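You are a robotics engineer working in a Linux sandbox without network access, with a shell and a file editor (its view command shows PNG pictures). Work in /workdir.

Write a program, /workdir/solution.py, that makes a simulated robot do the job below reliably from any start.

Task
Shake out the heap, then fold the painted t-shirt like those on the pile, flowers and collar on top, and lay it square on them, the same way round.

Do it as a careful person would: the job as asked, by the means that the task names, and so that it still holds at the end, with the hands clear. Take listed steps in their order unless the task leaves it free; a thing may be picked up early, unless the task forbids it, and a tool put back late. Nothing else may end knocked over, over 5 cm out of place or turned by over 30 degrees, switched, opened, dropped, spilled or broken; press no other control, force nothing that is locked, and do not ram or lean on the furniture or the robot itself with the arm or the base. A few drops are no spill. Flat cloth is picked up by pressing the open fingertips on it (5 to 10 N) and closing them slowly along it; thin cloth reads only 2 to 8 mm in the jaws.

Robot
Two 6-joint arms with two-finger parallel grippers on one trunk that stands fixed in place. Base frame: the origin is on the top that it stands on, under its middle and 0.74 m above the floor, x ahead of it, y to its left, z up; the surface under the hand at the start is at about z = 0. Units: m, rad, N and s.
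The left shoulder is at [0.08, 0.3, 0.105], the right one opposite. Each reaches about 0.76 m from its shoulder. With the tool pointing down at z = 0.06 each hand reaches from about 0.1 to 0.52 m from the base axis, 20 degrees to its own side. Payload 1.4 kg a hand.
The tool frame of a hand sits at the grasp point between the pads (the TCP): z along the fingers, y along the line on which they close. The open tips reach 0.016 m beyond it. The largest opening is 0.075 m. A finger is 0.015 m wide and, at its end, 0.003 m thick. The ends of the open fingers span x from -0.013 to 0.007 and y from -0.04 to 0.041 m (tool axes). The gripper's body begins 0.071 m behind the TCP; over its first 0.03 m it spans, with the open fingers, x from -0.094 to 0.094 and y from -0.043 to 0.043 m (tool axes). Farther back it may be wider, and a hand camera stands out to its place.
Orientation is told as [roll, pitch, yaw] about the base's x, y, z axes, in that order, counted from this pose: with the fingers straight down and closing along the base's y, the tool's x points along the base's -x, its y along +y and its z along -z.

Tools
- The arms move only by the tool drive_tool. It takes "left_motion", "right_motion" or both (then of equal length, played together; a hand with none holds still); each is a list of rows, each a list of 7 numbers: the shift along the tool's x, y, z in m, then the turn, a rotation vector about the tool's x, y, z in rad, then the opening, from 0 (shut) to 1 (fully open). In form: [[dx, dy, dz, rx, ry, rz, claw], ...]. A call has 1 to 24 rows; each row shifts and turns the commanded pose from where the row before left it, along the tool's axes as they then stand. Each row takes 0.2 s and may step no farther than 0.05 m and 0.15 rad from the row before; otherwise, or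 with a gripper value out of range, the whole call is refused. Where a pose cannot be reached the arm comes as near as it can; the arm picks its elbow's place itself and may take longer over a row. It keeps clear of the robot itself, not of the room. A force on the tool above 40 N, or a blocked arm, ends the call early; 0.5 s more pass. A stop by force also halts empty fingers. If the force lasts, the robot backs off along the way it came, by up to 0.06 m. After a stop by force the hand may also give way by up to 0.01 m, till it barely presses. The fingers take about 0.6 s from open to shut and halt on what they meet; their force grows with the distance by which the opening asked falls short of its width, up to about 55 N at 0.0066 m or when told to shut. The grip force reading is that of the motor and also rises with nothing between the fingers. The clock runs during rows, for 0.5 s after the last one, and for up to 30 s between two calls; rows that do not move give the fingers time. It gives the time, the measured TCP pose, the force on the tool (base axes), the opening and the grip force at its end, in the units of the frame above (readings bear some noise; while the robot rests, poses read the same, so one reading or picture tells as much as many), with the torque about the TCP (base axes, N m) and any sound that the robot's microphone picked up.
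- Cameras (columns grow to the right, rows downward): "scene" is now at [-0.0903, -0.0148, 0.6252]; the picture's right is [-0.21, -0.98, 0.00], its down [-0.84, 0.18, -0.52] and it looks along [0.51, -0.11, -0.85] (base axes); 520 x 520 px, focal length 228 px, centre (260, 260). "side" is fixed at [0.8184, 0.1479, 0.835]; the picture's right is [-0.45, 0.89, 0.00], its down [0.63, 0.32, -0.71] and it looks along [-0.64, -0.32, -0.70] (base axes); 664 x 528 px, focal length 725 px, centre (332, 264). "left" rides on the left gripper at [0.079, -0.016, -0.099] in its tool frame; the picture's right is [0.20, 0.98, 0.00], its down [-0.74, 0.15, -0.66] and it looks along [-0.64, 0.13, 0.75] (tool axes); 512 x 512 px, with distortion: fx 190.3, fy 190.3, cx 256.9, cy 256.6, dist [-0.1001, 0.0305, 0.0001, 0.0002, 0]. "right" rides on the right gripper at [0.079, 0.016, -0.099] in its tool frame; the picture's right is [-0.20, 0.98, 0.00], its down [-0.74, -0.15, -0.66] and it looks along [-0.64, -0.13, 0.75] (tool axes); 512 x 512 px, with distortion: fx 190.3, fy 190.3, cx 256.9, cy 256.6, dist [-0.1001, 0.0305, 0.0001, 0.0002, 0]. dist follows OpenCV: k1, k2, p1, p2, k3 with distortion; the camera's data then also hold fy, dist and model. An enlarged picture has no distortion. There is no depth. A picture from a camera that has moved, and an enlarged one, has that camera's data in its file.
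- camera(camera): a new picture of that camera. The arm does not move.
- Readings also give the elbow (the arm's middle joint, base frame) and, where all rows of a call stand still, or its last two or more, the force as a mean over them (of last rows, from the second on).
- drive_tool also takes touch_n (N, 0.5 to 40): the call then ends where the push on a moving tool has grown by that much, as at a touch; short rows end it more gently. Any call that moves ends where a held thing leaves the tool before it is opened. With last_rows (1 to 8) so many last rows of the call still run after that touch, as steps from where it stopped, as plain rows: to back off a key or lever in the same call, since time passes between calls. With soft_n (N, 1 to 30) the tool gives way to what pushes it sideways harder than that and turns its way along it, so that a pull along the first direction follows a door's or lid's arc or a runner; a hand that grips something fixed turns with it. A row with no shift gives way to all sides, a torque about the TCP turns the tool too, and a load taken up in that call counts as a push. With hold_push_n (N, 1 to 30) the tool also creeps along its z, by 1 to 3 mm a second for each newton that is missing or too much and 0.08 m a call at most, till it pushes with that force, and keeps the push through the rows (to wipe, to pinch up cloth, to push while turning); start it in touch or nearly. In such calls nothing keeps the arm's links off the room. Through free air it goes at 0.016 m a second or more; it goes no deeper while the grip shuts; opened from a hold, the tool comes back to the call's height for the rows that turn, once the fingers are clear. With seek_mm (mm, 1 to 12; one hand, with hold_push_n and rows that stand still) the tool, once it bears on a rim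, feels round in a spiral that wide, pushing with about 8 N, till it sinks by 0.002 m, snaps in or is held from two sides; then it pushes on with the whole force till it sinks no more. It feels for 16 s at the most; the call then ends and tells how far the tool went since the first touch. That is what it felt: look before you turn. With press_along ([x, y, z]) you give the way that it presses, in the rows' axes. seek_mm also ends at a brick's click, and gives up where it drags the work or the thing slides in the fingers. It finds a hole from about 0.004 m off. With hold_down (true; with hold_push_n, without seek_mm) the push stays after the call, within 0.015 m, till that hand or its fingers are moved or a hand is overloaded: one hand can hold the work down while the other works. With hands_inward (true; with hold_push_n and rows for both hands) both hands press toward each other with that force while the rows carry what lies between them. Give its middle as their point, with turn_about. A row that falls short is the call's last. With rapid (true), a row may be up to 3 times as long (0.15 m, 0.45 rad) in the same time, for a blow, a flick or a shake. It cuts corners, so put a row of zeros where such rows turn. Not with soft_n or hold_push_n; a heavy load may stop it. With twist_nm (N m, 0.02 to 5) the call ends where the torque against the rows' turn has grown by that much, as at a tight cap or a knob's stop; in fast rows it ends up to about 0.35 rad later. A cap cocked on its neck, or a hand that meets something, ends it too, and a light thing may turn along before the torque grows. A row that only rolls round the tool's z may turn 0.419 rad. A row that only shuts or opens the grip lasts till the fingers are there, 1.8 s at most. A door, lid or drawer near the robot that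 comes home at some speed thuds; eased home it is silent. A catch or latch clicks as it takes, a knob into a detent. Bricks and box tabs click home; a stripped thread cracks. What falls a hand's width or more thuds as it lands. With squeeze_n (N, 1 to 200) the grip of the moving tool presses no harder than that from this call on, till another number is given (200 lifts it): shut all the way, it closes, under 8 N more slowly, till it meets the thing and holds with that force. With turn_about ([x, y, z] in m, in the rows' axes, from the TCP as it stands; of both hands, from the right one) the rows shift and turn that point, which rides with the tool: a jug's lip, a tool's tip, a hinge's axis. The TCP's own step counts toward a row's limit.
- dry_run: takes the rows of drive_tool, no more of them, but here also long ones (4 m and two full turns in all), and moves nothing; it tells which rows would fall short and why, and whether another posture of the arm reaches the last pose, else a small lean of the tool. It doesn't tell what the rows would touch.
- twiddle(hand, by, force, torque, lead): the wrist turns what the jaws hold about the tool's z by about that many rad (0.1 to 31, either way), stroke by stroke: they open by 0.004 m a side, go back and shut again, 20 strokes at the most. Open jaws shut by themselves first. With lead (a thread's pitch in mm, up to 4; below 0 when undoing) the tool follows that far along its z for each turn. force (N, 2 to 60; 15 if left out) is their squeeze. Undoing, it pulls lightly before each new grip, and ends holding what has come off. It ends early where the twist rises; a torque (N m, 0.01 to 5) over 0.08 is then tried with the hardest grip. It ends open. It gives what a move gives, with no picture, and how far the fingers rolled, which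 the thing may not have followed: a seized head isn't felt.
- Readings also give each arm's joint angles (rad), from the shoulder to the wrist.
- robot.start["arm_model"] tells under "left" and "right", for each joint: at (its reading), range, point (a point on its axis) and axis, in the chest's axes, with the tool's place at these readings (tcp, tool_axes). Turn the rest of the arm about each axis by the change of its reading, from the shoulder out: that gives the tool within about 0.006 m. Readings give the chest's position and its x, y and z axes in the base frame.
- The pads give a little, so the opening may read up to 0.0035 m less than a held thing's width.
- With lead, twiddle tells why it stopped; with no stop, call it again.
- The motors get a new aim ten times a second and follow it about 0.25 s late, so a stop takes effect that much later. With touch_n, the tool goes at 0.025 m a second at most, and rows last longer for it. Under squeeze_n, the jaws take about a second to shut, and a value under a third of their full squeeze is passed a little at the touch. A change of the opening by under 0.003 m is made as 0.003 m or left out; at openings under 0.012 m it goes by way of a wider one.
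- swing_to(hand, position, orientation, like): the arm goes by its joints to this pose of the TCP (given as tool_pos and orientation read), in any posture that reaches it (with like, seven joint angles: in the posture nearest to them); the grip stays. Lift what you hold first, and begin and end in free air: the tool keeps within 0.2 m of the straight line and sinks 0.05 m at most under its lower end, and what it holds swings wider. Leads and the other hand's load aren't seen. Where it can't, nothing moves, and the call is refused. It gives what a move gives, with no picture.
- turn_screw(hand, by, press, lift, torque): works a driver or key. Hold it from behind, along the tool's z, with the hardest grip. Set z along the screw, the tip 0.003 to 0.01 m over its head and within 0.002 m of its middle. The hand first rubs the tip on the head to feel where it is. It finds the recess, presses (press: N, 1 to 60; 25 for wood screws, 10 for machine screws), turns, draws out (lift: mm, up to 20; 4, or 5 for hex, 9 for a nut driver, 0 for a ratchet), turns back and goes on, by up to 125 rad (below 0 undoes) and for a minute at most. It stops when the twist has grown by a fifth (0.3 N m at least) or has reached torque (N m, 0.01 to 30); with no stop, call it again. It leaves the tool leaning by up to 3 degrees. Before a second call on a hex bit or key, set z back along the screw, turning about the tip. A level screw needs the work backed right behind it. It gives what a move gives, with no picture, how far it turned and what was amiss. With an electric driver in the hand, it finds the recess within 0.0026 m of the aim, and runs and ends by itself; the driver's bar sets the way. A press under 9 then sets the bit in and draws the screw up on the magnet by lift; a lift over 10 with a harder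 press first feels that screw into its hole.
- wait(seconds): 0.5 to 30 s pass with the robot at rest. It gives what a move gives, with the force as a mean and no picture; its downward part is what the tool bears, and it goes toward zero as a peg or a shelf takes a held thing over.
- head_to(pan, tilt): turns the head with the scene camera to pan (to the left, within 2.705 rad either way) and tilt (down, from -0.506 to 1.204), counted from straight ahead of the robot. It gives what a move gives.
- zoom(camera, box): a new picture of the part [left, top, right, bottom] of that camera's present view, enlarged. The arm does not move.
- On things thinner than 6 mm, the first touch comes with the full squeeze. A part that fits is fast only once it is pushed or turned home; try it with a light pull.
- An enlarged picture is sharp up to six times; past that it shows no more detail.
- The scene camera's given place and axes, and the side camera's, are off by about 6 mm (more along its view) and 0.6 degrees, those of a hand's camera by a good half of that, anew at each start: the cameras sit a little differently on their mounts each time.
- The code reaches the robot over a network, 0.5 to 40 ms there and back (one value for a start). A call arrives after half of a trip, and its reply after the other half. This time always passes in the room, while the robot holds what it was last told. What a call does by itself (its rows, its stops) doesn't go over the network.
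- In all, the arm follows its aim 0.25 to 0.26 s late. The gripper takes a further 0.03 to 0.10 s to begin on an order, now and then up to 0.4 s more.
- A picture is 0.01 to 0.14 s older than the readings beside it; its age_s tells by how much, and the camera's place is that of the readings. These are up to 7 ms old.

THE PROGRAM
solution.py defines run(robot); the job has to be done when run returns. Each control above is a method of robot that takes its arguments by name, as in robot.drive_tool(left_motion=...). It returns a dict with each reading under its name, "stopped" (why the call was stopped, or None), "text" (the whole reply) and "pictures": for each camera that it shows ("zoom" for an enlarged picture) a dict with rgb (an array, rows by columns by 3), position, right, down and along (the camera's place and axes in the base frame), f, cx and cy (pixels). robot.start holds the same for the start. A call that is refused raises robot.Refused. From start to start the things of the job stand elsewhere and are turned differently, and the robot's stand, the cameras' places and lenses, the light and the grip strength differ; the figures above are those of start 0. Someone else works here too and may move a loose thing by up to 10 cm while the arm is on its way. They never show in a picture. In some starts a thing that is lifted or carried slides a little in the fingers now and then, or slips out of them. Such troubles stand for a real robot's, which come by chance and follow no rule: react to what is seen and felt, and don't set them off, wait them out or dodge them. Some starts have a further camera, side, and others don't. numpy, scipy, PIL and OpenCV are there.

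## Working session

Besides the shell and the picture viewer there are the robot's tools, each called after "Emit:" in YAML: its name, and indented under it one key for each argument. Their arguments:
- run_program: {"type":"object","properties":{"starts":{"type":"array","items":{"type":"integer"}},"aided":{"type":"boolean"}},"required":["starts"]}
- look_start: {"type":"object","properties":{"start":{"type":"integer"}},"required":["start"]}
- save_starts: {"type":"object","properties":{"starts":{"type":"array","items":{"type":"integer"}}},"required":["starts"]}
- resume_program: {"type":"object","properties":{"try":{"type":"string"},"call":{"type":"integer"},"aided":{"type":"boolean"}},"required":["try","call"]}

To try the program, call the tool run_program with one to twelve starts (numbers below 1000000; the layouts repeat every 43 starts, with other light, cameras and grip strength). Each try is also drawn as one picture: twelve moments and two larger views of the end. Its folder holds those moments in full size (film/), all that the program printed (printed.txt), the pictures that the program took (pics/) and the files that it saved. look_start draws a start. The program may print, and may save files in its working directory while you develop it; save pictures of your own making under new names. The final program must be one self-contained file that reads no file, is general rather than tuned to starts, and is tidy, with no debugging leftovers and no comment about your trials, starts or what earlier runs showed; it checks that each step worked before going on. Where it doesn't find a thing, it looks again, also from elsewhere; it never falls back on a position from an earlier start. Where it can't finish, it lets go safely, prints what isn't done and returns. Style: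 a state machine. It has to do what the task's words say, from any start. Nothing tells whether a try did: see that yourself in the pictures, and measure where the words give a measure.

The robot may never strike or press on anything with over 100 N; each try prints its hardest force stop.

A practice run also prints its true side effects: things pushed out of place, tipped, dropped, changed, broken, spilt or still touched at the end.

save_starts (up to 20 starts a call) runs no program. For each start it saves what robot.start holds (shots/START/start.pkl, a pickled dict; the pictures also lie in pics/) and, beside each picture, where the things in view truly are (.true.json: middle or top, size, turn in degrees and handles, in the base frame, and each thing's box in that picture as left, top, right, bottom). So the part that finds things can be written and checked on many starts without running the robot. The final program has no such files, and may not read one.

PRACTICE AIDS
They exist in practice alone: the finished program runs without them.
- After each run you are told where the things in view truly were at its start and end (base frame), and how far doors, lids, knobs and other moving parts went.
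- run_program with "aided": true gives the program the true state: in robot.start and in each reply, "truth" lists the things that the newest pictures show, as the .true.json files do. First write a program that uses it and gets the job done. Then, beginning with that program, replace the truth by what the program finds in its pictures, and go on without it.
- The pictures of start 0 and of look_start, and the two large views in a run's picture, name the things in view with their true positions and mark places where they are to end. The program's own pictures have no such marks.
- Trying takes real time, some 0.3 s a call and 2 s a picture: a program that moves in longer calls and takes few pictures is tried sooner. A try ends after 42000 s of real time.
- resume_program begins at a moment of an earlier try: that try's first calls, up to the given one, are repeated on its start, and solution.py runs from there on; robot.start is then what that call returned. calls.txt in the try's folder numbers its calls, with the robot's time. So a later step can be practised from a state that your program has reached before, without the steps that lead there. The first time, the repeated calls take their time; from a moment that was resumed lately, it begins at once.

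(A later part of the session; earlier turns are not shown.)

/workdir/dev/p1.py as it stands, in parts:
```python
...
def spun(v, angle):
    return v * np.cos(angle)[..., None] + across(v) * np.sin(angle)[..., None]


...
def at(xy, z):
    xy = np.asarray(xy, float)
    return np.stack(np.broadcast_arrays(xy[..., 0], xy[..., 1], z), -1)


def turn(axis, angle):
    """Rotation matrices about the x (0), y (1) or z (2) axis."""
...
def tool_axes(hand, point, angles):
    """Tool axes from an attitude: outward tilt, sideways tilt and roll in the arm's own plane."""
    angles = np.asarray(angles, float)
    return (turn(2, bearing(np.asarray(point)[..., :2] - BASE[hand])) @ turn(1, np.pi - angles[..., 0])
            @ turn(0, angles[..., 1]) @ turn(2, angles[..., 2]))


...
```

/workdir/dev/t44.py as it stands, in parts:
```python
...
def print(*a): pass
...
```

```bash
cd /workdir/dev && cat p5.py; cat mk.sh; cat e3.py e5.py r.py film.py
```

```text
# ----------------------------------------------------------------- the job

class Job(Bench):
    """The state machine: each state is a method that gives the next one."""
    WIDTH = 0.19
    SLEEVE = (0.2, -0.045)
    # Out, down and back over the fold: distance ahead and height of the shoulder and of the hem's corner, and their span.
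    FLING = np.array([(0.12, 0.455, 0.12, 0.385, 0.394), (0.285, 0.43, 0.235, 0.38, 0.392), (0.265, 0.35, 0.22, 0.33, 0.395),
                      (0.08, 0.194, 0.07, 0.19, 0.4), (-0.03, 0.107, -0.035, 0.11, 0.395), (-0.105, 0.044, -0.11, 0.045, 0.38),
                      (-0.075, 0.049, -0.08, 0.05, 0.375), (-0.04, 0.02, -0.045, 0.02, 0.375)])

    def __init__(self, robot):
        super().__init__(robot)
        self.folds, self.collar = 0, None
        self.holds, self.first_hand = {}, "left"
        self.failed = []
        self.tried = []

    def survey(self):
        """Take the arms out of the way, find the errors of arms and camera, and find the pile."""
        cloth = np.zeros(self.grid.shape, bool)
        for _ in range(3):
            cloth |= self.eye.view().cloth & (self.room.inside(self.grid.xy) > 0)
            for hand in HANDS:
                self.arms.find_rest(hand, self.eye, at(self.grid.xy[morph(cloth, cv2.MORPH_DILATE, 12)][::150], 0.02))
            self.arms.park()
        calibrate(self.arms, self.eye)
        self.pile = self.room.pile = Pile(self.eye, self.eye.view())
        for hand in HANDS:
            self.arms.find_rest(hand, self.eye, at(self.grid.xy[self.pile.distance(self.grid.xy) < 0.02][::100], 0.05))
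        self.arms.park()
        self.gauge = Gauge(self.eye, self.pile)
        return self.judge

    def recover(self):
        self.put_down()
        return self.judge if self.gauge else self.survey

    def judge(self):
        """Look how the shirt lies and choose what to do with it; the last fold begun may or may not have been made."""
        self.arms.park()
        self.sight = sight = self.look()
        self.lie = lie = Lie(sight)
        if self.folds >= 2:
            self.box = (Box, Packet)[self.folds - 2](self.eye.at_height(sight.rim, 0.01), self.collar)
            self.collar = self.box.collar
        choices = ((self.stack, self.folds == 3 and self.box.fits(0.19, 0.26)),
                   (self.fold_half, self.folds == 2 and self.box.fits(0.39, 0.46)),
                   (self.fold_side, self.folds in (1, 2) and lie.misfit < 0.0045 and lie.side_fold() is not None),
                   (self.spread, self.folds < 2 and lie.misfit < 0.0075),
                   (self.rehang, self.folds < 2 and lie.misfit < 0.0075))
        return next((state for state, fits in choices if fits and self.failed.count(state) < 3), self.shake_out)

    def laid(self, folds=0):
        self.release(*HANDS)
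        self.folds, self.failed = folds, []
        return self.judge

    # Shaking out: the lowest point of hanging cloth is one of its corners.

    def pinch_corner(self, corners, hand, inset=0.02):
        """Pinch the first of the corners that the hand can take."""
        for point, inward, _ in corners:
            choices = self.grips({hand: (at(point + inset * inward, 0), across(inward))})
            grips, cost = min(choices, key=lambda choice: choice[1] + choice[0][hand].axes[:2, 0] @ inward)
            if cost < 5:
                self.tried.append(point)
                self.holds[hand] = grips[hand].axes, inward
                return self.pinch(grips)
        raise Setback("no corner of the shirt is in reach")

    def plan_trail(self, hand):
        """A way for one hand to lay the hanging shirt's tail where the other can pinch it; its site and cost."""
        way = np.linspace([0.08, 0.0, 0.53], [-0.37, 0.0, 0.2], 4)
        tail = np.array([[0.0, 0.0, 0.0], [-0.1, 0.07, 0.0], [-0.1, -0.07, 0.0], [-0.2, 0.06, 0.0], [-0.2, -0.06, 0.0], [-0.28, 0.0, 0.0]])
        site, cost = self.site({hand: way}, tail, np.arange(-50, 51, 10) - 90 * SIDE[hand], {OTHER[hand]: tail[:3]})
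        return {hand: site(way)}, site, cost

    def shake_out(self):
        """Hang the shirt from one hand, shake it, lay its tail on the table and pinch that with the other."""
        sight = self.sight
        self.folds = 0

        def rank(corner):
            return 2 * corner[2] - norm(corner[0] - sight.middle) + sum(norm(corner[0] - old) < 0.05 for old in self.tried[-3:])

        plans = {hand: self.plan_trail(hand) for hand in HANDS}
        corners = [(self.eye.at_height(point, 0.015), inward, share) for point, inward, share in sorted(sight.corners, key=rank)]
        self.first_hand = hand = min(HANDS, key=lambda hand: plans[hand][2] + self.room.hemmed_in[hand])
        ways, site, _ = plans[hand]
        self.pinch_corner(corners + [(sight.middle, heading(0.0), 1.0)], hand, 0.025)
        self.hoist(ways)
        self.shake(at(-heading(site.angle), 0), 3)
        self.arms.move(*self.along(ways, 0.07)[1:])
        self.check_hold()
        corners = [corner for corner in self.look().corners if norm(corner[0] - site.origin) < 0.3]
        self.pinch_corner(sorted(corners, key=lambda corner: 0.1 * corner[2] - corner[0] @ heading(site.angle))[:2], OTHER[hand])
        return self.lay_across

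    def rehang(self):
        """Take a corner of the hem in the right hand and the cuff across from it in the left."""
        for side in (1, -1):
            spots = {"left": self.spot("cuff", side), "right": self.spot("hem", -side)}
            if all(spots.values()):
                grips, cost = self.grips(spots)[0]
                if cost < 5:
                    self.folds, self.holds = 0, {hand: (grips[hand].axes, -across(spots[hand][1])) for hand in HANDS}
                    self.pinch(grips)
                    return self.lay_across
        return self.shake_out

    def go_slung(self, ways):
        """Take the cloth that both hands hold to the first points of the ways; gives the goals along them."""
        goals, _ = self.arms.attitudes(*self.slung({hand: self.arms.aim(hand) for hand in HANDS}, self.holds, ways))
        self.arms.move(*through(goals[:3], 0.07))
        self.check_hold()
        return goals[2:]

    def lay_across(self):
        """Hang the shirt taut between both hands, shake it and lay it down."""
        def level(span):
            return {hand: np.array([[0.0, SIDE[hand] * span / 2, 0.14]]) for hand in HANDS}

        site, _ = self.site(level(0.5), [(x, y, 0) for x in (-0.08, 0.08) for y in (-0.2, 0, 0.2)], np.arange(-40, 41, 10), {})
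        span = float(np.clip(norm(self.arms.pose("left")[0] - self.arms.pose("right")[0]), 0.3, 0.42))
        span += self.tauten(self.go_slung(site.ways(level(span)))[0], 0.5, 0.06)
        height = np.interp(span, [0.35, 0.47], [0.47, 0.35])
        ways = {hand: np.linspace([height - 0.02, SIDE[hand] * span / 2, height], [0.0, SIDE[hand] * span / 2, 0.04], 4) for hand in HANDS}
        edge = ((0.02, 0.08), (0.02, span / 2), (0.14, 0.19), (height - 0.08, 0.16), (height - 0.08, 0.05))
        cloth = np.array([(x, side * y, 0) for side in (1, -1) for x, y in edge])
        later = {hand: np.array([[0.0, SIDE[hand] * span / 2, 0], [-0.04, SIDE[hand] * span / 2, 0], [0.285, 0.0, 0.0]]) for hand in HANDS}
        site, _ = self.site(ways, cloth, np.arange(-80, 81, 8), later)
        goals = self.go_slung(site.ways(ways))
        self.shake(at(-heading(site.angle), 0), 2)
        self.arms.move(*through(goals[1:], 0.06))
        self.check_hold()
        self.tried.append(goals[-1][self.first_hand][0][:2])
        return self.laid()

    # Spreading and folding

    def spot(self, name, side):
        """Where and how to pinch a point of the pattern, or None if it does not lie free."""
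        lie, sight = self.lie, self.sight
        own = np.array(lie.SPOTS[name]) * [side, 1]
        if not lie.lies_free(own):
            return None
        point, inner = lie.placed(lie.fit, np.array([own, own + 0.01 * np.array(lie.INWARD[name]) * [side, 1]]))
        if name == "shoulder":
            inward = unit(inner - point)
            return at(sight.rim[norm(sight.rim - point).argmin()] + 0.016 * inward, 0), across(inward)
        tip, inward, _ = min(sight.corners, key=lambda corner: norm(corner[0] - point))
        return (at(tip + 0.02 * inward, 0), across(inward)) if norm(tip - point) < 0.05 else None

    def spread(self):
        """Hang the shirt by one side and fling it down; if it comes to lie on its face, fold that side over too."""
        lie, options = self.lie, []
        for side in (1, -1):
            spots = self.spot("hem", side), self.spot("shoulder", side)
            if not all(spots):
                continue
            inward = np.diff(lie.placed(lie.fit, np.array([[0.08 * side, -0.1], [0.07 * side, -0.1]])), axis=0)[0]
            doubled = lie.turned_over(np.array([0.24 * side, -0.1])) != lie.turned_over(np.array([0.08 * side, -0.1]))
            for hem_hand in HANDS:
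                choices = self.grips({hem_hand: spots[0], OTHER[hem_hand]: spots[1]})
                grips, cost = choices[0]
                edge = unit((grips["left"].point - grips["right"].point)[:2])
                flips = across(inward) @ edge < 0 and not doubled
                if cost < 6:
                    options.append((0.3 * cost - 1.5 * flips + doubled + 2.5 * (hem_hand == "left"), hem_hand, choices, edge, flips))
        if not options:
            return self.rehang
        _, hem_hand, choices, edge, flips = min(options, key=lambda option: option[0])
        ways, site = self.plan_spread(hem_hand)
        grips, goals = self.best_course(choices, lambda grips: self.slung(
            {hand: (point + 0.025 * UP, axes) for hand, (point, axes) in grips.items()},
            {hand: (grip.axes, -SIDE[hand] * edge) for hand, grip in grips.items()}, ways))
        self.folds = 0
        self.pinch(grips)
        self.arms.move(*through(goals[:2], 0.07))
        goals, extra = goals[2:], self.tauten(goals[2], 0.42, 0.02)
        self.shake(at(heading(site.angle), 0), 1)
        chest = np.mgrid[-0.08:0.08:0.008, -0.08:0.08:0.008].reshape(2, -1).T
        hem, top = ways[hem_hand][0], ways[OTHER[hem_hand]][0]
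        folding = flips and self.eye.sees_flowers(top + (chest[:, :1] + 0.11) * unit(hem - top) + (chest[:, 1:] - 0.15) * UP)
        courses = [self.widened(goals, share * extra) for share in (1, 0.5, 0)]
        self.arms.move_best([*through(each[1:-3], 0.13), *through(each[-3:-2], 0.06)] for each in courses)
        if folding:
            self.arms.move_best(through(each[-2:]) for each in courses)
        self.check_hold()
        return self.laid(int(folding))

    def plan_spread(self, hem_hand):
        """The hands' ways out, down and back over the fold, at a site that also suits the later folds."""
        top = -SIDE[hem_hand]
        top_x, top_z, hem_x, hem_z, span = self.FLING.T
        ways = {hem_hand: np.c_[hem_x, (-0.014 - span / 2) * top, hem_z], OTHER[hem_hand]: np.c_[top_x, (span / 2 - 0.014) * top, top_z]}
        cloth = np.array([(-0.1, 0.2), (-0.1, 0), (-0.1, -0.215), (0.03, -0.215), (0.16, -0.215), (0.16, -0.14), (0.16, -0.07),
                          (0.16, 0.0), (0.2, 0.04), (0.24, 0.11), (0.15, 0.18), (0.03, 0.215)]) * [1, top]
        ends = [[0.0, 0.21 * top, 0.0], [0.0, -0.225 * top, 0.0]]
        later = {hem_hand: np.array([[0.14, -0.175 * top, 0], *ends]), OTHER[hem_hand]: np.array([[0.195, 0.14 * top, 0], *ends])}

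        haul = Haul(self)

        def trouble(site):
            def pinching(x, y, closing, slack):
                spots = [(site([side * x, y * top, 0]), spun(np.array([side * closing, top]), site.angle)) for side in (1, -1)]
                return np.minimum(*[self.rough_costs(each, slack) for each in self.either_way(*spots)])

            folded = at(site([0.0, -0.14 * top, 0.0]), site.angle + np.pi * (top > 0))
            return 0.5 * (pinching(0.06, 0.195, 1.6, 1.1) + pinching(0.07, -0.035, 0.0, 0.9) + haul.trouble(folded))

        site, _ = self.site(ways, at(cloth, 0), np.arange(-60, 91, 5), later, trouble)
        return site.ways(ways), site

    def within(self, point, height, inset=0.021):
        """The nearest place at which both fingertips stand on the shirt, whose edge lies at a height."""
        places = self.grid.xy[self.grid.depth(self.grid.fill(self.eye.at_height(self.sight.rim, height))) >= inset]
        return at(places[norm(places - point[:2]).argmin()], 0)

    def fold_side(self):
        """Fold the second side over by its hem and its sleeve, a little farther at the hem, which is to lie hidden."""
        lie = self.lie
        side, outward = -lie.side_fold(), -heading(lie.fit[3])
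        shirt, self.collar = Site(lie.fit[:2], lie.fit[2]), side * across(outward)
        line = 0.75 * self.WIDTH + (outward @ lie.unfolded(np.array([0.0, -0.1])) - lie.fit[4]) / 2
        hem, sleeve = (self.within(shirt([x * side, y, 0]), 0.003) for x, y in ((0.18, -0.44), self.SLEEVE))

        def target(point):
            along = (point - (hem + sleeve) / 2)[:2] @ self.collar
            return point + at(2 * (line - 0.009 + 0.04 * along - point[:2] @ outward) * outward + 0.04 * along * self.collar, 0)

        self.folds = 2
        self.fold(self.grips(*self.either_way((hem, outward), (sleeve, outward)), slack=0.9), target)
        return self.judge

    def fold_half(self):
        """Fold the collar down over the hem by the shoulders, with the flaps that lie on them."""
        box, frame = self.box, self.box.frame
        spots = [(frame([side * (box.width - 0.028), box.length - 0.034, 0]), self.collar) for side in (-1, 1)]
        line = box.length + 0.008 - self.pile.size[1]

        def target(point):
            x, y = spun(point[:2] - frame.origin, -frame.angle)
            return frame([1.06 * x, 2 * line - y, 0.015])

        self.fold(self.grips(*self.either_way(*spots), slack=0.9), target)
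        self.folds, self.collar = 3, -self.collar
        return self.judge

    def stack(self):
        """Draw the folded shirt by the ends of its fold onto the pile, or first to where the hands can change sides."""
        box, haul = self.box, Haul(self)
        length = self.pile.size[1] / 2
        frame = Site(box.frame([0, length - box.length, 0])[:2], box.frame.angle)
        for side, poses, heights, onto in haul.routes(np.r_[frame.origin, frame.angle]):
            own = {hand: np.array([side * SIDE[hand] * (box.width - 0.025), 0.018 - length, 0]) for hand in HANDS}

            def course(grips):
                ways = {}
                for hand, grip in grips.items():
                    held = at(spun(self.anchor(grip, self.collar)[:2] - frame.origin, -frame.angle), 0) * [1.04, 1, 1] - [0, 0.02, 0]
                    ways[hand] = np.vstack([at(grip.point, heights[0]), haul.tips(hand, at(Site(poses[1:, :2], poses[1:, 2])(held), heights[1:]))])
                return ways, {hand: turn(2, poses[:, 2] - poses[0, 2]) @ grip.axes for hand, grip in grips.items()}

            try:
                grips, goals = self.best_course(self.grips({hand: (frame(own[hand]), -self.collar) for hand in HANDS}, slack=0.9), course)
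                break
            except Setback:
                continue
        else:
            raise Setback("there is no way onto the pile")
        self.pinch(grips)
        self.arms.move(*through(goals[:-3]))
        self.check_hold()
        self.arms.move_true(through(goals[-3:-2]))
        self.arms.move_true(through(goals[-2:]))
        self.collar = across(heading(poses[-1, 2]))
        self.release(*HANDS)
        return self.inspect if onto else self.judge

    def inspect(self):
        self.arms.park()
        return None
#!/bin/bash
cd /workdir/dev; cat p[0-9].py hook.py "$@" > ../solution.py; python3 -m py_compile ../solution.py && echo built
def _mark(im,g,lie):
    P=lambda c:np.round(g.cell(c)[...,::-1]).astype(np.int32)
    for p in P(lie.placed(lie.fit,lie.RIM)): cv2.circle(im,tuple(p.tolist()),1,(255,255,0),-1)
def _plain(o,skip): return {k:v for k,v in vars(o).items() if k not in skip}
class Dev(Job):
    def __init__(s,robot):
        s.robot=robot;super().__init__(robot);s.state='start'
    @classmethod
    def resumed(cls,robot,run,pkl):
        c=pickle.load(open(f'/workdir/runs/{run}/cal.pkl','rb'));d=pickle.load(open(f'/workdir/runs/{run}/{pkl}.pkl','rb'));pickle.dump(c,open('cal.pkl','wb'))
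        def init(e,robot):
            e.robot=robot;e.error,e.table_blue,e.whole=c['err'],c['tb'],c['whole'];r=c['room'];e.room=Room(r['normals'],r['offsets'],r['walled'])
            if not c.get('v2'): e.error=(e.error.reshape(2,3)@camera_axes(e.whole)).ravel()
        Eye.__init__=init
        if 'arms' in d: robot.start=dict(d['arms']['reply'])
        s=cls(robot);robot.n=d['n'];s.arms.error=c['aerr'];s.pile=Pile.__new__(Pile);vars(s.pile).update(d['pile']);s.pile.eye=s.eye;s.room.pile=s.pile
        if 'arms' in d: vars(s.arms).update(d['arms']);vars(s).update(d['job'])
        else:
            for h in HANDS: s.arms.rests[h]=s.arms.pose(h);s.arms.jaw[h]=0.04
        if 'gauge' in c: s.gauge=Gauge.__new__(Gauge);vars(s.gauge).update(c['gauge'],eye=s.eye,pile=s.pile)
        return s
    def regauge(s):
        if not s.gauge:
            s.gauge=Gauge(s.eye,s.pile);c=pickle.load(open('cal.pkl','rb'));c['gauge']=_plain(s.gauge,['eye','pile']);pickle.dump(c,open('cal.pkl','wb'))
    def relief(s,pts,yellow):
        G=Grid((-0.16,0.16),(-0.16,0.16),0.002);o=np.argsort(pts[:,2]);k=np.round(G.cell(pts[o])).astype(int).clip(0,G.shape[0]-1)
        h=np.zeros(G.shape);h[k[:,0],k[:,1]]=pts[o,2];h=np.where(h>0,h,cv2.dilate(h,np.ones((3,3))))
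        im=cv2.applyColorMap(((h-0.02)/0.09*255).clip(0,255).astype('u1'),cv2.COLORMAP_TURBO)[...,::-1]*(h>0)[...,None]
        y=k[yellow[o]];im[y[:,0],y[:,1]]=255;im=cv2.resize(im,None,fx=3,fy=3,interpolation=0)
        Q=lambda c:np.round(3*G.cell((np.array(c)[...,:2]-s.pile.middle)@s.pile.axes)[...,::-1]+1).astype('i4');t=s.robot.shirt()
        if t:
            T=sorted([x for x in s.robot.truth if x['name'].startswith('folded')],key=lambda x:-x['centre'][2])[0]
            cv2.polylines(im,[Q(np.array(T['centre'][:2])+spun(np.array([[1,1],[1,-1],[-1,-1],[-1,1]])*[.0945,.1145],np.radians(np.array(T['yaw']))))],True,(255,255,255),1)
            for q in t['corners']+[t['neck']]: cv2.circle(im,Q(q).tolist(),4,(255,0,255),-1)
            for q in t['own_corners']: cv2.circle(im,Q(q).tolist(),4,(0,0,0),1)
        keep('relief',im);pickle.dump((pts,yellow,s.robot.truth,_plain(s.pile,['eye'])),open(f'k{_count[0]:03d}_relief.pkl','wb'))
    def look(s):
        g=super().look();t=s.robot.shirt()
        im=g.view.rgb.copy();P=lambda c:tuple(s.grid.cell(c)[::-1].astype(int).tolist())
        for c,d,_ in g.corners: cv2.circle(im,P(c),7,(255,0,255),1)
        cv2.drawContours(im,cv2.findContours(s.pile.mask(s.grid).astype('u1'),0,1)[0],-1,(0,255,0),1)
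        txt=''
        if s.state=='judge' and s.grid.area(g.mask)>0.05:
            lie=Lie(g);_mark(im,s.grid,lie);txt=f'{lie.misfit*1000:.1f}'
        if t:
            for i,c in enumerate(t['own_corners']+[t['neck']]): cv2.circle(im,P(c),3,[(255,0,0),(255,0,0),(0,255,0),(0,255,0),(255,255,255)][i],-1)
            print('TRUTH',t['own_corners'],t['neck'],t['lies_open'],t['top_z'])
        print('LOOK',s.state,txt,'area',round(s.grid.area(g.mask),3),'pile',s.pile.middle,round(np.degrees(s.pile.angle)))
        im=im[70:440,110:530].copy();cv2.putText(im,f's{START} {txt}',(290,16),0,0.55,(200,0,0),2)
        s.save(im,g.view.picture)
        return g
    def save(s,im,pic):
        keep(s.state,im,dict(pic=pic,truth=s.robot.truth,pile=_plain(s.pile,['eye']),n=s.robot.n,
            arms=dict(_plain(s.arms,['robot','room','reach']),reply={k:v for k,v in s.arms.reply.items() if k!='pictures'}),job={k:v for k,v in vars(s).items() if k in('collar','open_side','folds','holds','holding')}))
    def survey(s):
        out=super().survey();eye,arms=s.eye,s.arms
        pickle.dump(dict(err=eye.error,aerr=arms.error,tb=eye.table_blue,room=_plain(eye.room,['pile']),whole=eye.whole,pile=_plain(s.pile,['eye']),v2=True,gauge=_plain(s.gauge,['eye','pile'])),open('cal.pkl','wb'))
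        return out
    def site(s,*a):
        t=time.process_time();o=super().site(*a);print('SITE',list(a[0]),o[0].origin,np.degrees(o[0].angle).round(),round(o[1],2),'cpu',round(time.process_time()-t,2));return o
    def snap(s,name='hang'):
        keep(name,s.robot.camera(camera='scene')['pictures']['scene']['rgb'][:400,60:460])
    def shake(s,*a):
        super().shake(*a)
        if len(s.holding)==2 and SNAP: s.snap()
    def tauten(s,g,*a):
        o=super().tauten(g,*a);print('SPAN',round(o+norm(g['left'][0]-g['right'][0]),3),[attitude(h,*g[h][:2]).round(1).tolist() for h in HANDS],'w',[s.arms.width(h) for h in HANDS]);return o
    def judge(s):
        o=super().judge()
        if s.folds>=2: b=s.box;print('BOX',b.frame.origin,np.degrees(b.frame.angle).round(),np.round([2*b.width,2*b.length,b.fill],3))
        return o
    def hanging(s):
        p=np.mean([s.arms.pose(h)[0] for h in s.holding],0)
        keep('carry',s.eye.close_up([p+[x,y,z] for x in(-.15,.15) for y in(-.15,.15) for z in(0.03,-0.3)])['rgb'])
    def inspect(s):
        s.arms.park();pic=s.eye.view(s.pile.middle,0.22).picture;t=s.robot.shirt()
        if t:
            P=sorted([x for x in s.robot.truth if x['name'].startswith('folded')],key=lambda x:-x['centre'][2])[0];A=turn(2,np.radians(P['yaw']))[:2,:2]
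            o=lambda c:(1000*np.r_[(np.array(c[:2])-P['centre'][:2])@A,c[2]]).round().astype(int).tolist()
            print('FINAL',t);print('OWN corners',[o(c) for c in t['corners']],'neck',o(t['neck']),'hem,cuffs',[o(c) for c in t['own_corners']],'top',t['top_z'],'est',o([*s.pile.middle,0]))
        s.save(pic['rgb'],pic);s.relief(*s.gauge.measure())
        return super().inspect()
    def pinch(s,grips,*a,**k):
        print('PINCH',{h:(p[:2],attitude(h,p,R).round(2)) for h,(p,R) in grips.items()});super().pinch(grips,*a,**k)
        if s.state in CAMS: s.cams()
    def cams(s):
        keep('cams',np.hstack([s.robot.camera(camera=h)['pictures'][h]['rgb'][100:400,160:360] for h in HANDS]))
    def release(s,*h,**k):
        if s.state in CAMS: s.cams()
        super().release(*h,**k)
_plan,_best,_play=Arms.plan,Arms.choose,Arms.play
_faults=[]
def _logged(s,legs,*a):
    out=_plan(s,legs,*a);_faults.append((round(float(out[2]),3),{h:w[-1][0].round(2) for h,w in out[0].items()}))
    return out
def _moved(s,routes,**k):
    _faults.clear()
    try: return _best(s,routes,**k)
    finally:
        if _faults[-1][0]>0.004: print('  faults',[f for f,_ in _faults],_faults[0][1])
def _played(s,ways,*a):
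    _play(s,ways,*a);print('  [lag',*[(1000*(s.aim(h)[0]-s.pose(h)[0])).round() for h in ways],'tip',*[s.pose(h)[0] for h in ways],0)
Arms.plan,Arms.choose,Arms.play=_logged,_moved,_played
SNAP=True;CAMS=()
def drive(job,state,steps,until=()):
    import traceback
    for _ in range(steps):
        if state is None or state.__name__ in until: break
        job.state=state.__name__;print('STATE',job.state,'call',job.robot.n,'t',job.robot.clock,'wall',round(time.time()-job.robot.t0))
        try: state=state()
        except Setback as e:
            print('SETBACK',e);job.failed.append(state);state=job.recover if job.failed.count(job.recover)<3 else None
        except Exception:
            print(traceback.format_exc());break
        if time.time()-job.robot.t0>WALL and job.state=='judge': break
WALL=6000
RUN=int((re.findall(r'(\d+)_start',os.getcwd()) or [0])[-1])
def run(robot):
    job=Dev(Spy(robot))
    drive(job,job.survey,26)
V={83:('060_start8','k006_judge'),84:('060_start13','k008_judge'),85:('060_start17','k014_judge'),86:('060_start1','k018_judge'),87:('060_start5','k015_judge')}.get(RUN)
class X(Dev):
    def judge(s):
        o=super().judge()
        if s.folds>1: keep('top',s.eye.view(s.sight.middle,0.24 if s.folds<3 else 0.17).picture['rgb'])
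        return o if o!=s.shake_out else None
def run(robot):
    job=X.resumed(Spy(robot),*V[:2]);job.regauge()
    drive(job,job.judge,9)
def film(s,name='film',r=0.13):
    p=np.mean([s.arms.pose(h)[0] for h in HANDS],0);p[2]=p[2]/2
    pts=np.array([p+[x,y,z] for x in(-r,r) for y in(-r,r) for z in(-0.02,0.06)])
    keep(name,s.eye.close_up(pts)['rgb'])
    if 'side' in FIRST:
        px=project(FIRST['side'],pts);h=np.ptp(px,axis=0).max()/2;m=np.clip((px.min(0)+px.max(0))/2,h,[664-h,528-h])
        keep(name+'s',s.robot.zoom(camera='side',box=[float(v) for v in (*(m-h),*(m+h))])['pictures']['zoom']['rgb'])
try: FIRST=pickle.load(open(f'/workdir/shots/{START}/start.pkl','rb'))['pictures']
except Exception: FIRST={}
```

```bash
cd /workdir/dev && sed -n 78,138p p2.py; cat hook.py; cat rows.py sm.sh jm.sh; ls ../runs | tail -8; ls ../runs/084_start13
```

```text
def find_table(picture):
    """The room around the table, and the blueness of the table top in this light."""
    grid = Grid((-0.6, 1.2), (-1.0, 1.0), 0.006)
    rgb, seen = top_view(picture, grid)
    blue, green = hues(rgb, 1.5)
    x, y = np.moveaxis(grid.xy, -1, 0)
    near = seen & (np.abs(x - 0.08) < 0.1) & (np.abs(y) < 0.18) & (blue < np.median(blue[seen]) + 0.15)
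    near &= rgb[..., 1] > 0.7 * np.median(rgb[..., 1][near])
    table_blue = np.median(blue[near])
    blue, green = blue - table_blue, green - np.median(green[near])
    lit = seen & (rgb[..., 1] > 0.6 * np.median(rgb[..., 1][near])) & (blue < 0.12)
    votes = np.where((blue > -0.09) & (green > -0.028), 1.0, -1.0)[lit][::3]
    points = grid.xy[lit][::3]

    def rectangle(angle):
        normals = np.array([heading(angle + k * np.pi / 2) for k in range(4)])
        spans, offsets, steps = points @ normals.T, np.full(4, 0.3), np.arange(0, 1.2, 0.005)
        for k in list(range(4)) * 2:
            within = (np.delete(spans - offsets, k, 1) < 0).all(1)
            gain = np.cumsum(np.histogram(spans[within, k], steps, weights=votes[within])[0])
            offsets[k] = steps[1 + np.argmax(gain)]
        return votes[(spans < offsets).all(1)].sum(), angle, normals, offsets

    rough = max(map(rectangle, np.radians(np.arange(0, 90, 5))), key=lambda r: r[0])[1]
    normals, offsets = max(map(rectangle, rough + np.radians(np.arange(-3, 3.1, 0.5))), key=lambda r: r[0])[2:]
    beyond = grid.xy @ normals.T - offsets
    walled = np.zeros(4, bool)
    for k in range(4):
        strip = (beyond[..., k] > 0.02) & (beyond[..., k] < 0.1) & (np.delete(beyond, k, -1) < 0).all(-1)
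        floor = (blue[strip & seen] < -0.1).sum()
        shown = (strip & seen).sum()
        walled[k] = floor <= 0.15 * shown and (shown > 0.1 * strip.sum() or normals[k, 0] > -0.3)
    return Room(normals, offsets, walled), table_blue


def find_fingertip(picture, tip, pointing):
    """The pixel where the shut fingers end, as a sharp dark wedge near the given point; None if unclear."""
    expected = project(picture, tip)
    way = unit(expected - project(picture, tip - 0.05 * pointing))
    millimetre = np.array([way, across(way)]) * 0.001 * picture["f"] / norm(tip - picture["position"])
    pixels = expected + np.moveaxis(np.mgrid[-50:50:0.5, -50:50:0.5], 0, -1) @ millimetre
    light = np.log(cv2.GaussianBlur(picture["rgb"].max(2).astype(np.float32), (0, 0), 1.5) + 8)
    light = cv2.remap(light, pixels.astype(np.float32), None, cv2.INTER_LINEAR, borderMode=cv2.BORDER_REPLICATE)

    def beside(ahead, aside):
        return light[44 + 2 * ahead:156 + 2 * ahead, 44 + 2 * aside:156 + 2 * aside]

    inside = np.max([beside(-1, 0), beside(-3, -1), beside(-3, 1), beside(-6, 0), beside(-12, 0), beside(-20, 0)], 0)
    ahead = np.min([beside(2, 0), beside(2, -4), beside(2, 4), beside(6, 0)], 0)
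    flanks = np.min([beside(-2, -10), beside(-2, 10), beside(-7, -14), beside(-7, 14)], 0)
    contrast = np.minimum(ahead, flanks + 0.1) - inside
    if contrast.max() < 0.22:
        return None
    row, col = 44 + np.array(np.unravel_index(contrast.argmax(), contrast.shape))
    slope = np.gradient(light[row - 8:row - 3].mean(0))
    edges = col - 24 + np.argmin(slope[col - 24:col]), col + np.argmax(slope[col:col + 24])
    return pixels[row, sum(edges) // 2] if 8 < edges[1] - edges[0] < 30 else None


class Eye:
    """The scene camera, which looks at the table through enlarged pictures."""


# ================================================================ development hooks
import builtins, os, re, time, pickle
np.set_printoptions(precision=3, suppress=True, linewidth=220)
_log = open('log.txt', 'w', buffering=1)
def print(*a, **k): builtins.print(*a, file=_log, **k)
START = int(re.findall(r'start(\d+)', os.getcwd())[-1])
class Spy:
    def __init__(s, robot):
        s._r = robot; s.start = robot.start; s.Refused = robot.Refused; s.n = 0; s.clock = 0; s.truth = robot.start.get('truth'); s.t0 = time.time()
    def __getattr__(s, name):
        def call(**k):
            t = time.time(); out = getattr(s._r, name)(**k); s.n += 1
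            if out.get('truth'): s.truth = out['truth']
            if 'clock' in out:
                extra = [l for l in out['text'].split('\n') if not l.startswith(('left_', 'right_', 'chest', 'clock', 'head', 'stops so')) and 'joints allow' not in l]
                hs = [h for h in HANDS if h + '_motion' in k]
                print(f'  [{s.n} {name} wall {time.time()-t:.0f} dt {out["clock"]-s.clock:.1f} t {out["clock"]}]', *[f'{h[0].upper()} {out[h+"_tool_pos"]} F{out[h+"_wrist_force"]} w {out[h+"_grip_width"]}' for h in hs], *(['!!', extra] if extra else []))
                s.clock = out['clock']
            return out
        return call
    def shirt(s):
        return next((t for t in s.truth or [] if t['name'].startswith('painted t')), None)
_count = [0]
def keep(name, im, obj=None):
    _count[0] += 1
    f = f'k{_count[0]:03d}_{name}'
    print('KEEP', f, obj['n'] if obj else '')
    cv2.imwrite(f + '.jpg', im[..., ::-1], [cv2.IMWRITE_JPEG_QUALITY, 92])
    if obj: pickle.dump(obj, open(f + '.pkl', 'wb'))
"""rows.py size pattern run...: one row of kept pictures per run"""
import sys,glob,re,cv2,numpy as np
S=int(sys.argv[1]);rows=[]
for r in sys.argv[3:]:
  for d in sorted(glob.glob(f'/workdir/runs/{r}*/')):
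    ims=[]
    for f in sorted(glob.glob(d+'k*.jpg')):
        if re.search(sys.argv[2],f.split('/')[-1]):
            im=cv2.imread(f);k=S/max(im.shape[:2]);im=cv2.resize(im,None,fx=k,fy=k,interpolation=cv2.INTER_AREA);o=np.zeros((S,S,3),'u1');o[:im.shape[0],:im.shape[1]]=im[:S,:S]
            cv2.putText(o,d.split('/')[-2].replace('_start','/s')+' '+f.split('/')[-1][1:4],(3,14),0,0.5,(0,0,255),1);ims.append(o)
    if ims: rows.append(np.hstack(ims))
W=max(r.shape[1] for r in rows);cv2.imwrite('/workdir/dev/m.png',np.vstack([np.pad(r,((0,0),(0,W-r.shape[1]),(0,0))) for r in rows]))
#!/bin/bash
# one line per run
for d in "$@"; do echo "== $(basename $d)"; grep -E '^(STATE|SETBACK|LOOK judge|BOX|OWN|Trace|SPAN|KEEP.*judge|NOT|CHECK)' $d/log.txt | sed -E 's/ call.*//; s/^STATE //; s/LOOK judge ([0-9.]*) area ([0-9.]*).*/[\1]/; s/^SPAN ([0-9.]*).*/sp\1/; s/^KEEP k0*([0-9]*)_judge ([0-9]*)/k\1@\2/' | grep -v '^judge' | tr '\n' ' '; echo; done
#!/bin/bash
# montage of a run's judge/inspect pictures
cd /workdir/dev; fs=(); for r in "$@"; do for f in ../runs/$r/k*_{judge,inspect}.jpg; do [ -f $f ] && fs+=($f); done; done; python3 -c "
import sys;from mont import mont;import cv2
ims=[]
for f in sorted(sys.argv[1:],key=lambda f:(sys.argv[1:].index(next(g for g in sys.argv[1:] if g.split('/')[2]==f.split('/')[2])),f)):
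    im=cv2.imread(f);cv2.putText(im,f.split('/')[-1][1:4],(3,16),0,0.55,(0,0,255),2);ims.append(im)
mont(ims,'m.png',${C:-5},${S:-330})" "${fs[@]}"
080_start17
081_start1
082_start5
083_start8
084_start13
085_start17
086_start1
087_start5
cal.pkl
calls.txt
film
film.png
k001_judge.jpg
k001_judge.pkl
k002_judge.jpg
k002_judge.pkl
k003_top.jpg
k004_judge.jpg
k004_judge.pkl
k005_top.jpg
k006_inspect.jpg
k006_inspect.pkl
k007_relief.jpg
k007_relief.pkl
log.txt
pics
printed.txt
solution.py
```

```bash
cd /workdir/dev && python3 rows.py 300 'top|inspect|relief' 083 084 085 086 087
```

```text
(no output)
```

View /workdir/dev/m.png

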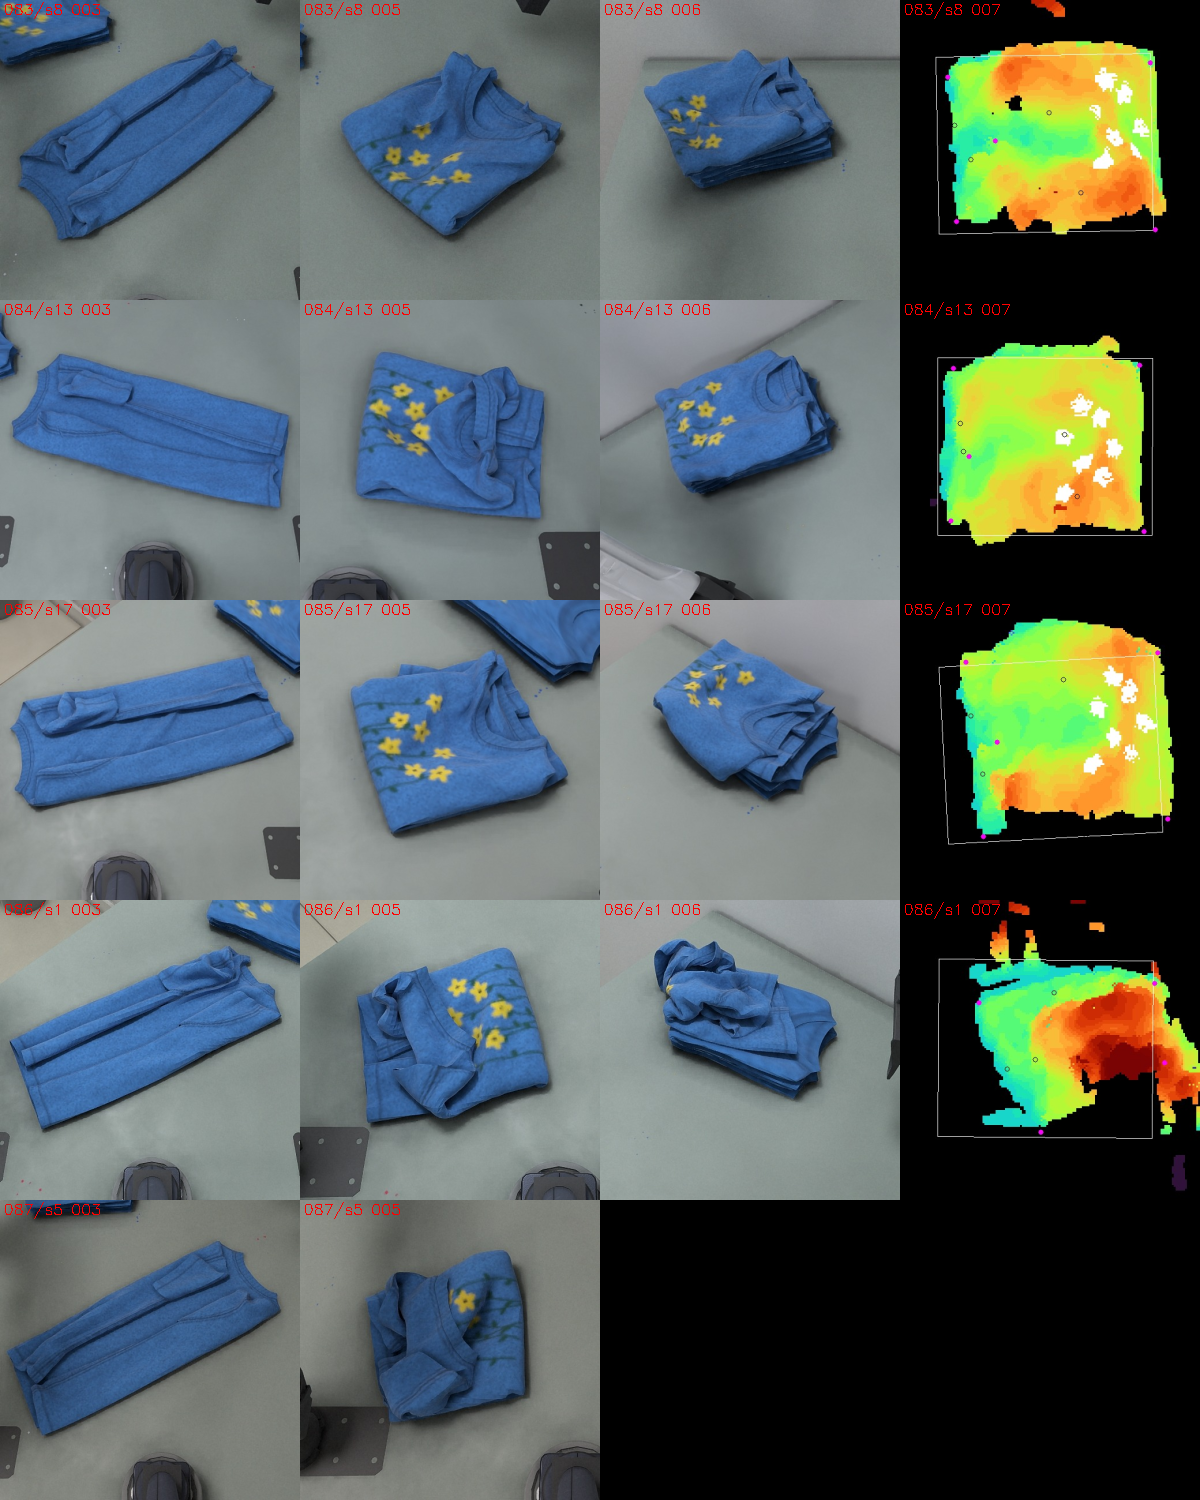

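```bash
cd /workdir/dev && cat > t50.py <<'E'
import re,sys,glob,numpy as np
exec(open('p1.py').read())
for r in sys.argv[1:]:
    d=glob.glob(f'/workdir/runs/{r}*')[0];L=open(d+'/log.txt').read()
    i=L.index('STATE fold_half');box=re.findall(r'BOX \[(.*?)\] (\S+)',L[:i])[-1];ang=np.radians(float(box[1]))
    S=L[i:L.index('STATE judge',i)]
    m=re.search(r'PINCH (.*)',S).group(1);g=eval(m.replace('array','np.array'))
    print(d[-12:],'box',box)
    for h,(p,a) in g.items():
        R=turn(2,-ang)@tool_axes(h,at(p,0),a);print('  ',h,'own',spun(p-np.array(box[0].split(),float),np.array(-ang)).round(3),'closing',R[:,1].round(2),'fingers',R[:,2].round(2))
    print('\n'.join(l[:170] for l in S.split('\n') if 'course' in l or 'lag' in l))
E
python3 t50.py 083 084 085 086 087; grep KEEP ../runs/083_start8/log.txt
```

```text
s/083_start8 box (' 0.319 -0.011', '38.0')
   left own [0.066 0.179] closing [-0.5   0.87 -0.  ] fingers [-0.18 -0.11 -0.98]
   right own [-0.064  0.179] closing [-0.64  0.77 -0.  ] fingers [ 0.08  0.06 -1.  ]
  course 1.0 2.4 0.0 [[0.0, 0.2, -1.8], [0.1, -0.0, -0.0]]
  course 1.2 4.0 0.0 [[-0.2, 0.2, -0.9], [-0.0, -0.1, -1.8]]
  course 1.7 2.3 0.0 [[0.1, 0.3, 1.2], [0.0, -0.0, -1.6]]
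  [lag [ 1. -2. -3.] [-1. -0. -0.] tip [0.26  0.173 0.058] [0.159 0.091 0.055] 0
  [lag [ -4.   7. -18.] [ -2.  -7. -26.] tip [0.263 0.171 0.004] [0.158 0.092 0.006] 0
  [lag [ -9.  12. -20.] [ -8.  -7. -27.] tip [0.268 0.168 0.004] [0.164 0.092 0.006] 0
  [lag [ 3.  1. -0.] [-2.  1.  2.] tip [0.26  0.168 0.025] [0.16  0.091 0.023] 0
  [lag [ 5. -0. -4.] [-2. -1. -0.] tip [ 0.44  -0.061  0.058] [ 0.339 -0.145  0.054] 0
  [lag [ 6. -1. -4.] [-3. -2. -1.] tip [ 0.47  -0.095  0.035] [ 0.363 -0.179  0.036] 0
  [lag [3. 1. 4.] [ 0. -1.  3.] tip [ 0.482 -0.101  0.058] [ 0.375 -0.207  0.06 ] 0
/084_start13 box ('0.243 0.004', '-16.0')
   left own [0.062 0.178] closing [-0.76  0.65 -0.  ] fingers [-0.06 -0.08 -0.99]
   right own [-0.063  0.177] closing [-0.86 -0.5  -0.  ] fingers [-0.25  0.43 -0.87]
  course 3.3 1.8 0.0 [[0.1, -0.2, 1.8], [0.4, 0.0, 0.1]]
  course 3.4 1.6 0.0 [[-0.1, 0.1, -1.0], [0.4, -0.3, -0.5]]
  course 3.6 1.2 0.0 [[0.0, -0.1, 1.8], [0.4, -0.2, -0.4]]
  course 3.8 2.2 0.0 [[0.1, -0.1, -1.0], [0.5, 0.1, 0.1]]
  course 6.8 1.5 0.0 [[-0.0, 0.1, -1.5], [0.5, -0.6, -0.8]]
  [lag [ 3. -0.  0.] [ 2.  3. -0.] tip [0.349 0.158 0.055] [0.229 0.189 0.055] 0
  [lag [  0.   6. -18.] [ -6. -22. -41.] tip [0.355 0.157 0.002] [0.233 0.195 0.007] 0
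  [lag [ -2.  12. -20.] [ -1. -25. -43.] tip [0.358 0.152 0.001] [0.227 0.195 0.006] 0
  [lag [3. 2. 3.] [2. 1. 3.] tip [0.351 0.156 0.022] [0.231 0.194 0.022] 0
  [lag [ 1. -1. -2.] [-1. -3. -2.] tip [ 0.271 -0.132  0.056] [ 0.146 -0.095  0.056] 0
  [lag [-1. -0. -3.] [-2. -4. -2.] tip [ 0.262 -0.177  0.036] [ 0.133 -0.141  0.035] 0
  [lag [-2.  2. -3.] [ 0. -1. -1.] tip [ 0.263 -0.179  0.039] [ 0.131 -0.144  0.037] 0
/085_start17 box (' 0.257 -0.044', '13.0')
   left own [0.065 0.179] closing [-0.65  0.76  0.01] fingers [-0.16 -0.13 -0.98]
   right own [-0.069  0.178] closing [-0.5   0.86  0.  ] fingers [ 0.09  0.06 -0.99]
  course 1.0 1.8 0.0 [[-0.0, 0.2, -1.5], [0.1, 0.1, 0.6]]
  course 1.5 2.6 0.0 [[-0.1, 0.2, -1.2], [0.1, -0.3, -1.1]]
  course 1.9 2.0 0.0 [[0.1, -0.1, -1.0], [0.1, -0.4, 1.8]]
  course 1.9 2.6 0.0 [[0.0, -0.0, 1.1], [0.1, -0.4, 1.8]]
  course 2.6 2.3 0.0 [[0.0, -0.0, 0.9], [0.2, -0.4, -1.2]]
  [lag [-0.  2. -3.] [ 0.  4. -1.] tip [0.281 0.143 0.058] [0.15  0.11  0.056] 0
  [lag [  0.   9. -17.] [ -1.  -5. -30.] tip [0.28  0.147 0.002] [0.151 0.116 0.008] 0
  [lag [ -5.  15. -18.] [ -4.   0. -31.] tip [0.285 0.142 0.002] [0.154 0.11  0.008] 0
  [lag [ 2.  3. -1.] [-1.  4. -1.] tip [0.277 0.144 0.026] [0.151 0.114 0.026] 0
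  [lag [ 3.  0. -6.] [-3.  3.  1.] tip [ 0.352 -0.149  0.06 ] [ 0.22  -0.184  0.053] 0
  [lag [ 6. -0. -3.] [-1.  1.  1.] tip [ 0.363 -0.193  0.032] [ 0.225 -0.224  0.035] 0
  [lag [3. 4. 1.] [ 3. -0.  2.] tip [ 0.374 -0.195  0.088] [ 0.23  -0.268  0.088] 0
s/086_start1 box ('0.265 0.002', '-152.0')
   left own [-0.058  0.178] closing [-0.86  0.5  -0.  ] fingers [ 0.25  0.43 -0.87]
   right own [0.059 0.178] closing [0.98 0.17 0.  ] fingers [-0.03  0.21 -0.98]
  course 4.4 1.2 0.0 [[0.4, 0.3, 0.6], [0.0, 0.2, -1.8]]
  course 4.8 3.0 0.0 [[0.5, -0.1, -0.1], [0.0, -0.2, 1.7]]
  course 6.2 1.0 0.0 [[0.4, 0.6, 0.9], [0.1, 0.1, 1.0]]
  course 9.1 0.8 0.0 [[0.8, -0.4, -0.4], [0.2, -0.2, -0.7]]
  [lag [-0.  1. -2.] [-0.  2.  1.] tip [ 0.4   -0.129  0.057] [ 0.297 -0.185  0.054] 0
  [lag [-11.  19. -41.] [-12.   1. -20.] tip [ 0.399 -0.128  0.006] [ 0.297 -0.18   0.004] 0
  [lag [-10.  21. -44.] [-14.   4. -21.] tip [ 0.397 -0.128  0.006] [ 0.299 -0.183  0.004] 0
  [lag [1. 0. 3.] [-1.  2.  3.] tip [ 0.399 -0.128  0.022] [ 0.298 -0.183  0.022] 0
  [lag [-2.  4. -1.] [-2.  4.  2.] tip [0.263 0.137 0.055] [0.153 0.085 0.052] 0
  [lag [-1.  3. -3.] [-7.  1.  3.] tip [0.242 0.178 0.038] [0.135 0.128 0.032] 0
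  [lag [-0.  1.  1.] [-3. -1.  4.] tip [0.241 0.18  0.037] [0.132 0.129 0.034] 0
s/087_start5 box ('0.261 0.025', '-148.0')
   left own [-0.06   0.179] closing [-0.76  0.65  0.  ] fingers [ 0.26  0.31 -0.92]
   right own [0.061 0.179] closing [0.99 0.17 0.  ] fingers [-0.03  0.21 -0.98]
  course 3.4 1.3 0.0 [[0.3, 0.3, 0.8], [0.0, 0.2, -1.8]]
  course 3.7 1.7 0.0 [[0.3, 0.3, 0.8], [0.0, 0.3, -1.6]]
  course 4.5 2.2 0.0 [[0.4, -0.0, -0.0], [0.1, 0.3, -1.8]]
  course 6.6 1.8 0.0 [[0.5, -0.2, -0.3], [-0.3, -0.6, 1.1]]
  course 7.3 3.0 0.0 [[0.7, 0.2, 0.2], [-0.0, -0.1, 1.2]]
  course 7.5 1.5 0.0 [[0.6, -0.4, -0.5], [0.2, 0.2, 0.8]]
  [lag [ 1. -1. -5.] [-2. -1. -1.] tip [ 0.406 -0.094  0.06 ] [ 0.305 -0.157  0.056] 0
  [lag [ -8.  13. -37.] [ -9.  -0. -17.] tip [ 0.406 -0.095  0.006] [ 0.299 -0.158  0.001] 0
  [lag [-13.  17. -40.] [-14.  -1. -18.] tip [ 0.41  -0.097  0.006] [ 0.304 -0.158  0.001] 0
  [lag [ 2. -1. -1.] [-0. -0.  0.] tip [ 0.406 -0.095  0.026] [ 0.302 -0.159  0.025] 0
  [lag [ 2.  1. -2.] [-2.  4. -2.] tip [0.248 0.162 0.056] [0.14  0.098 0.056] 0
  [lag [ 2.  2. -3.] [-4.  4. -1.] tip [0.227 0.202 0.036] [0.116 0.142 0.033] 0
  [lag [ 1. -1.  0.] [-3.  2.  1.] tip [0.228 0.205 0.036] [0.114 0.144 0.035] 0
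KEEP k001_judge 108
KEEP k002_judge 117
KEEP k003_top 
KEEP k004_judge 127
KEEP k005_top 
KEEP k006_inspect 139
KEEP k007_relief 
```

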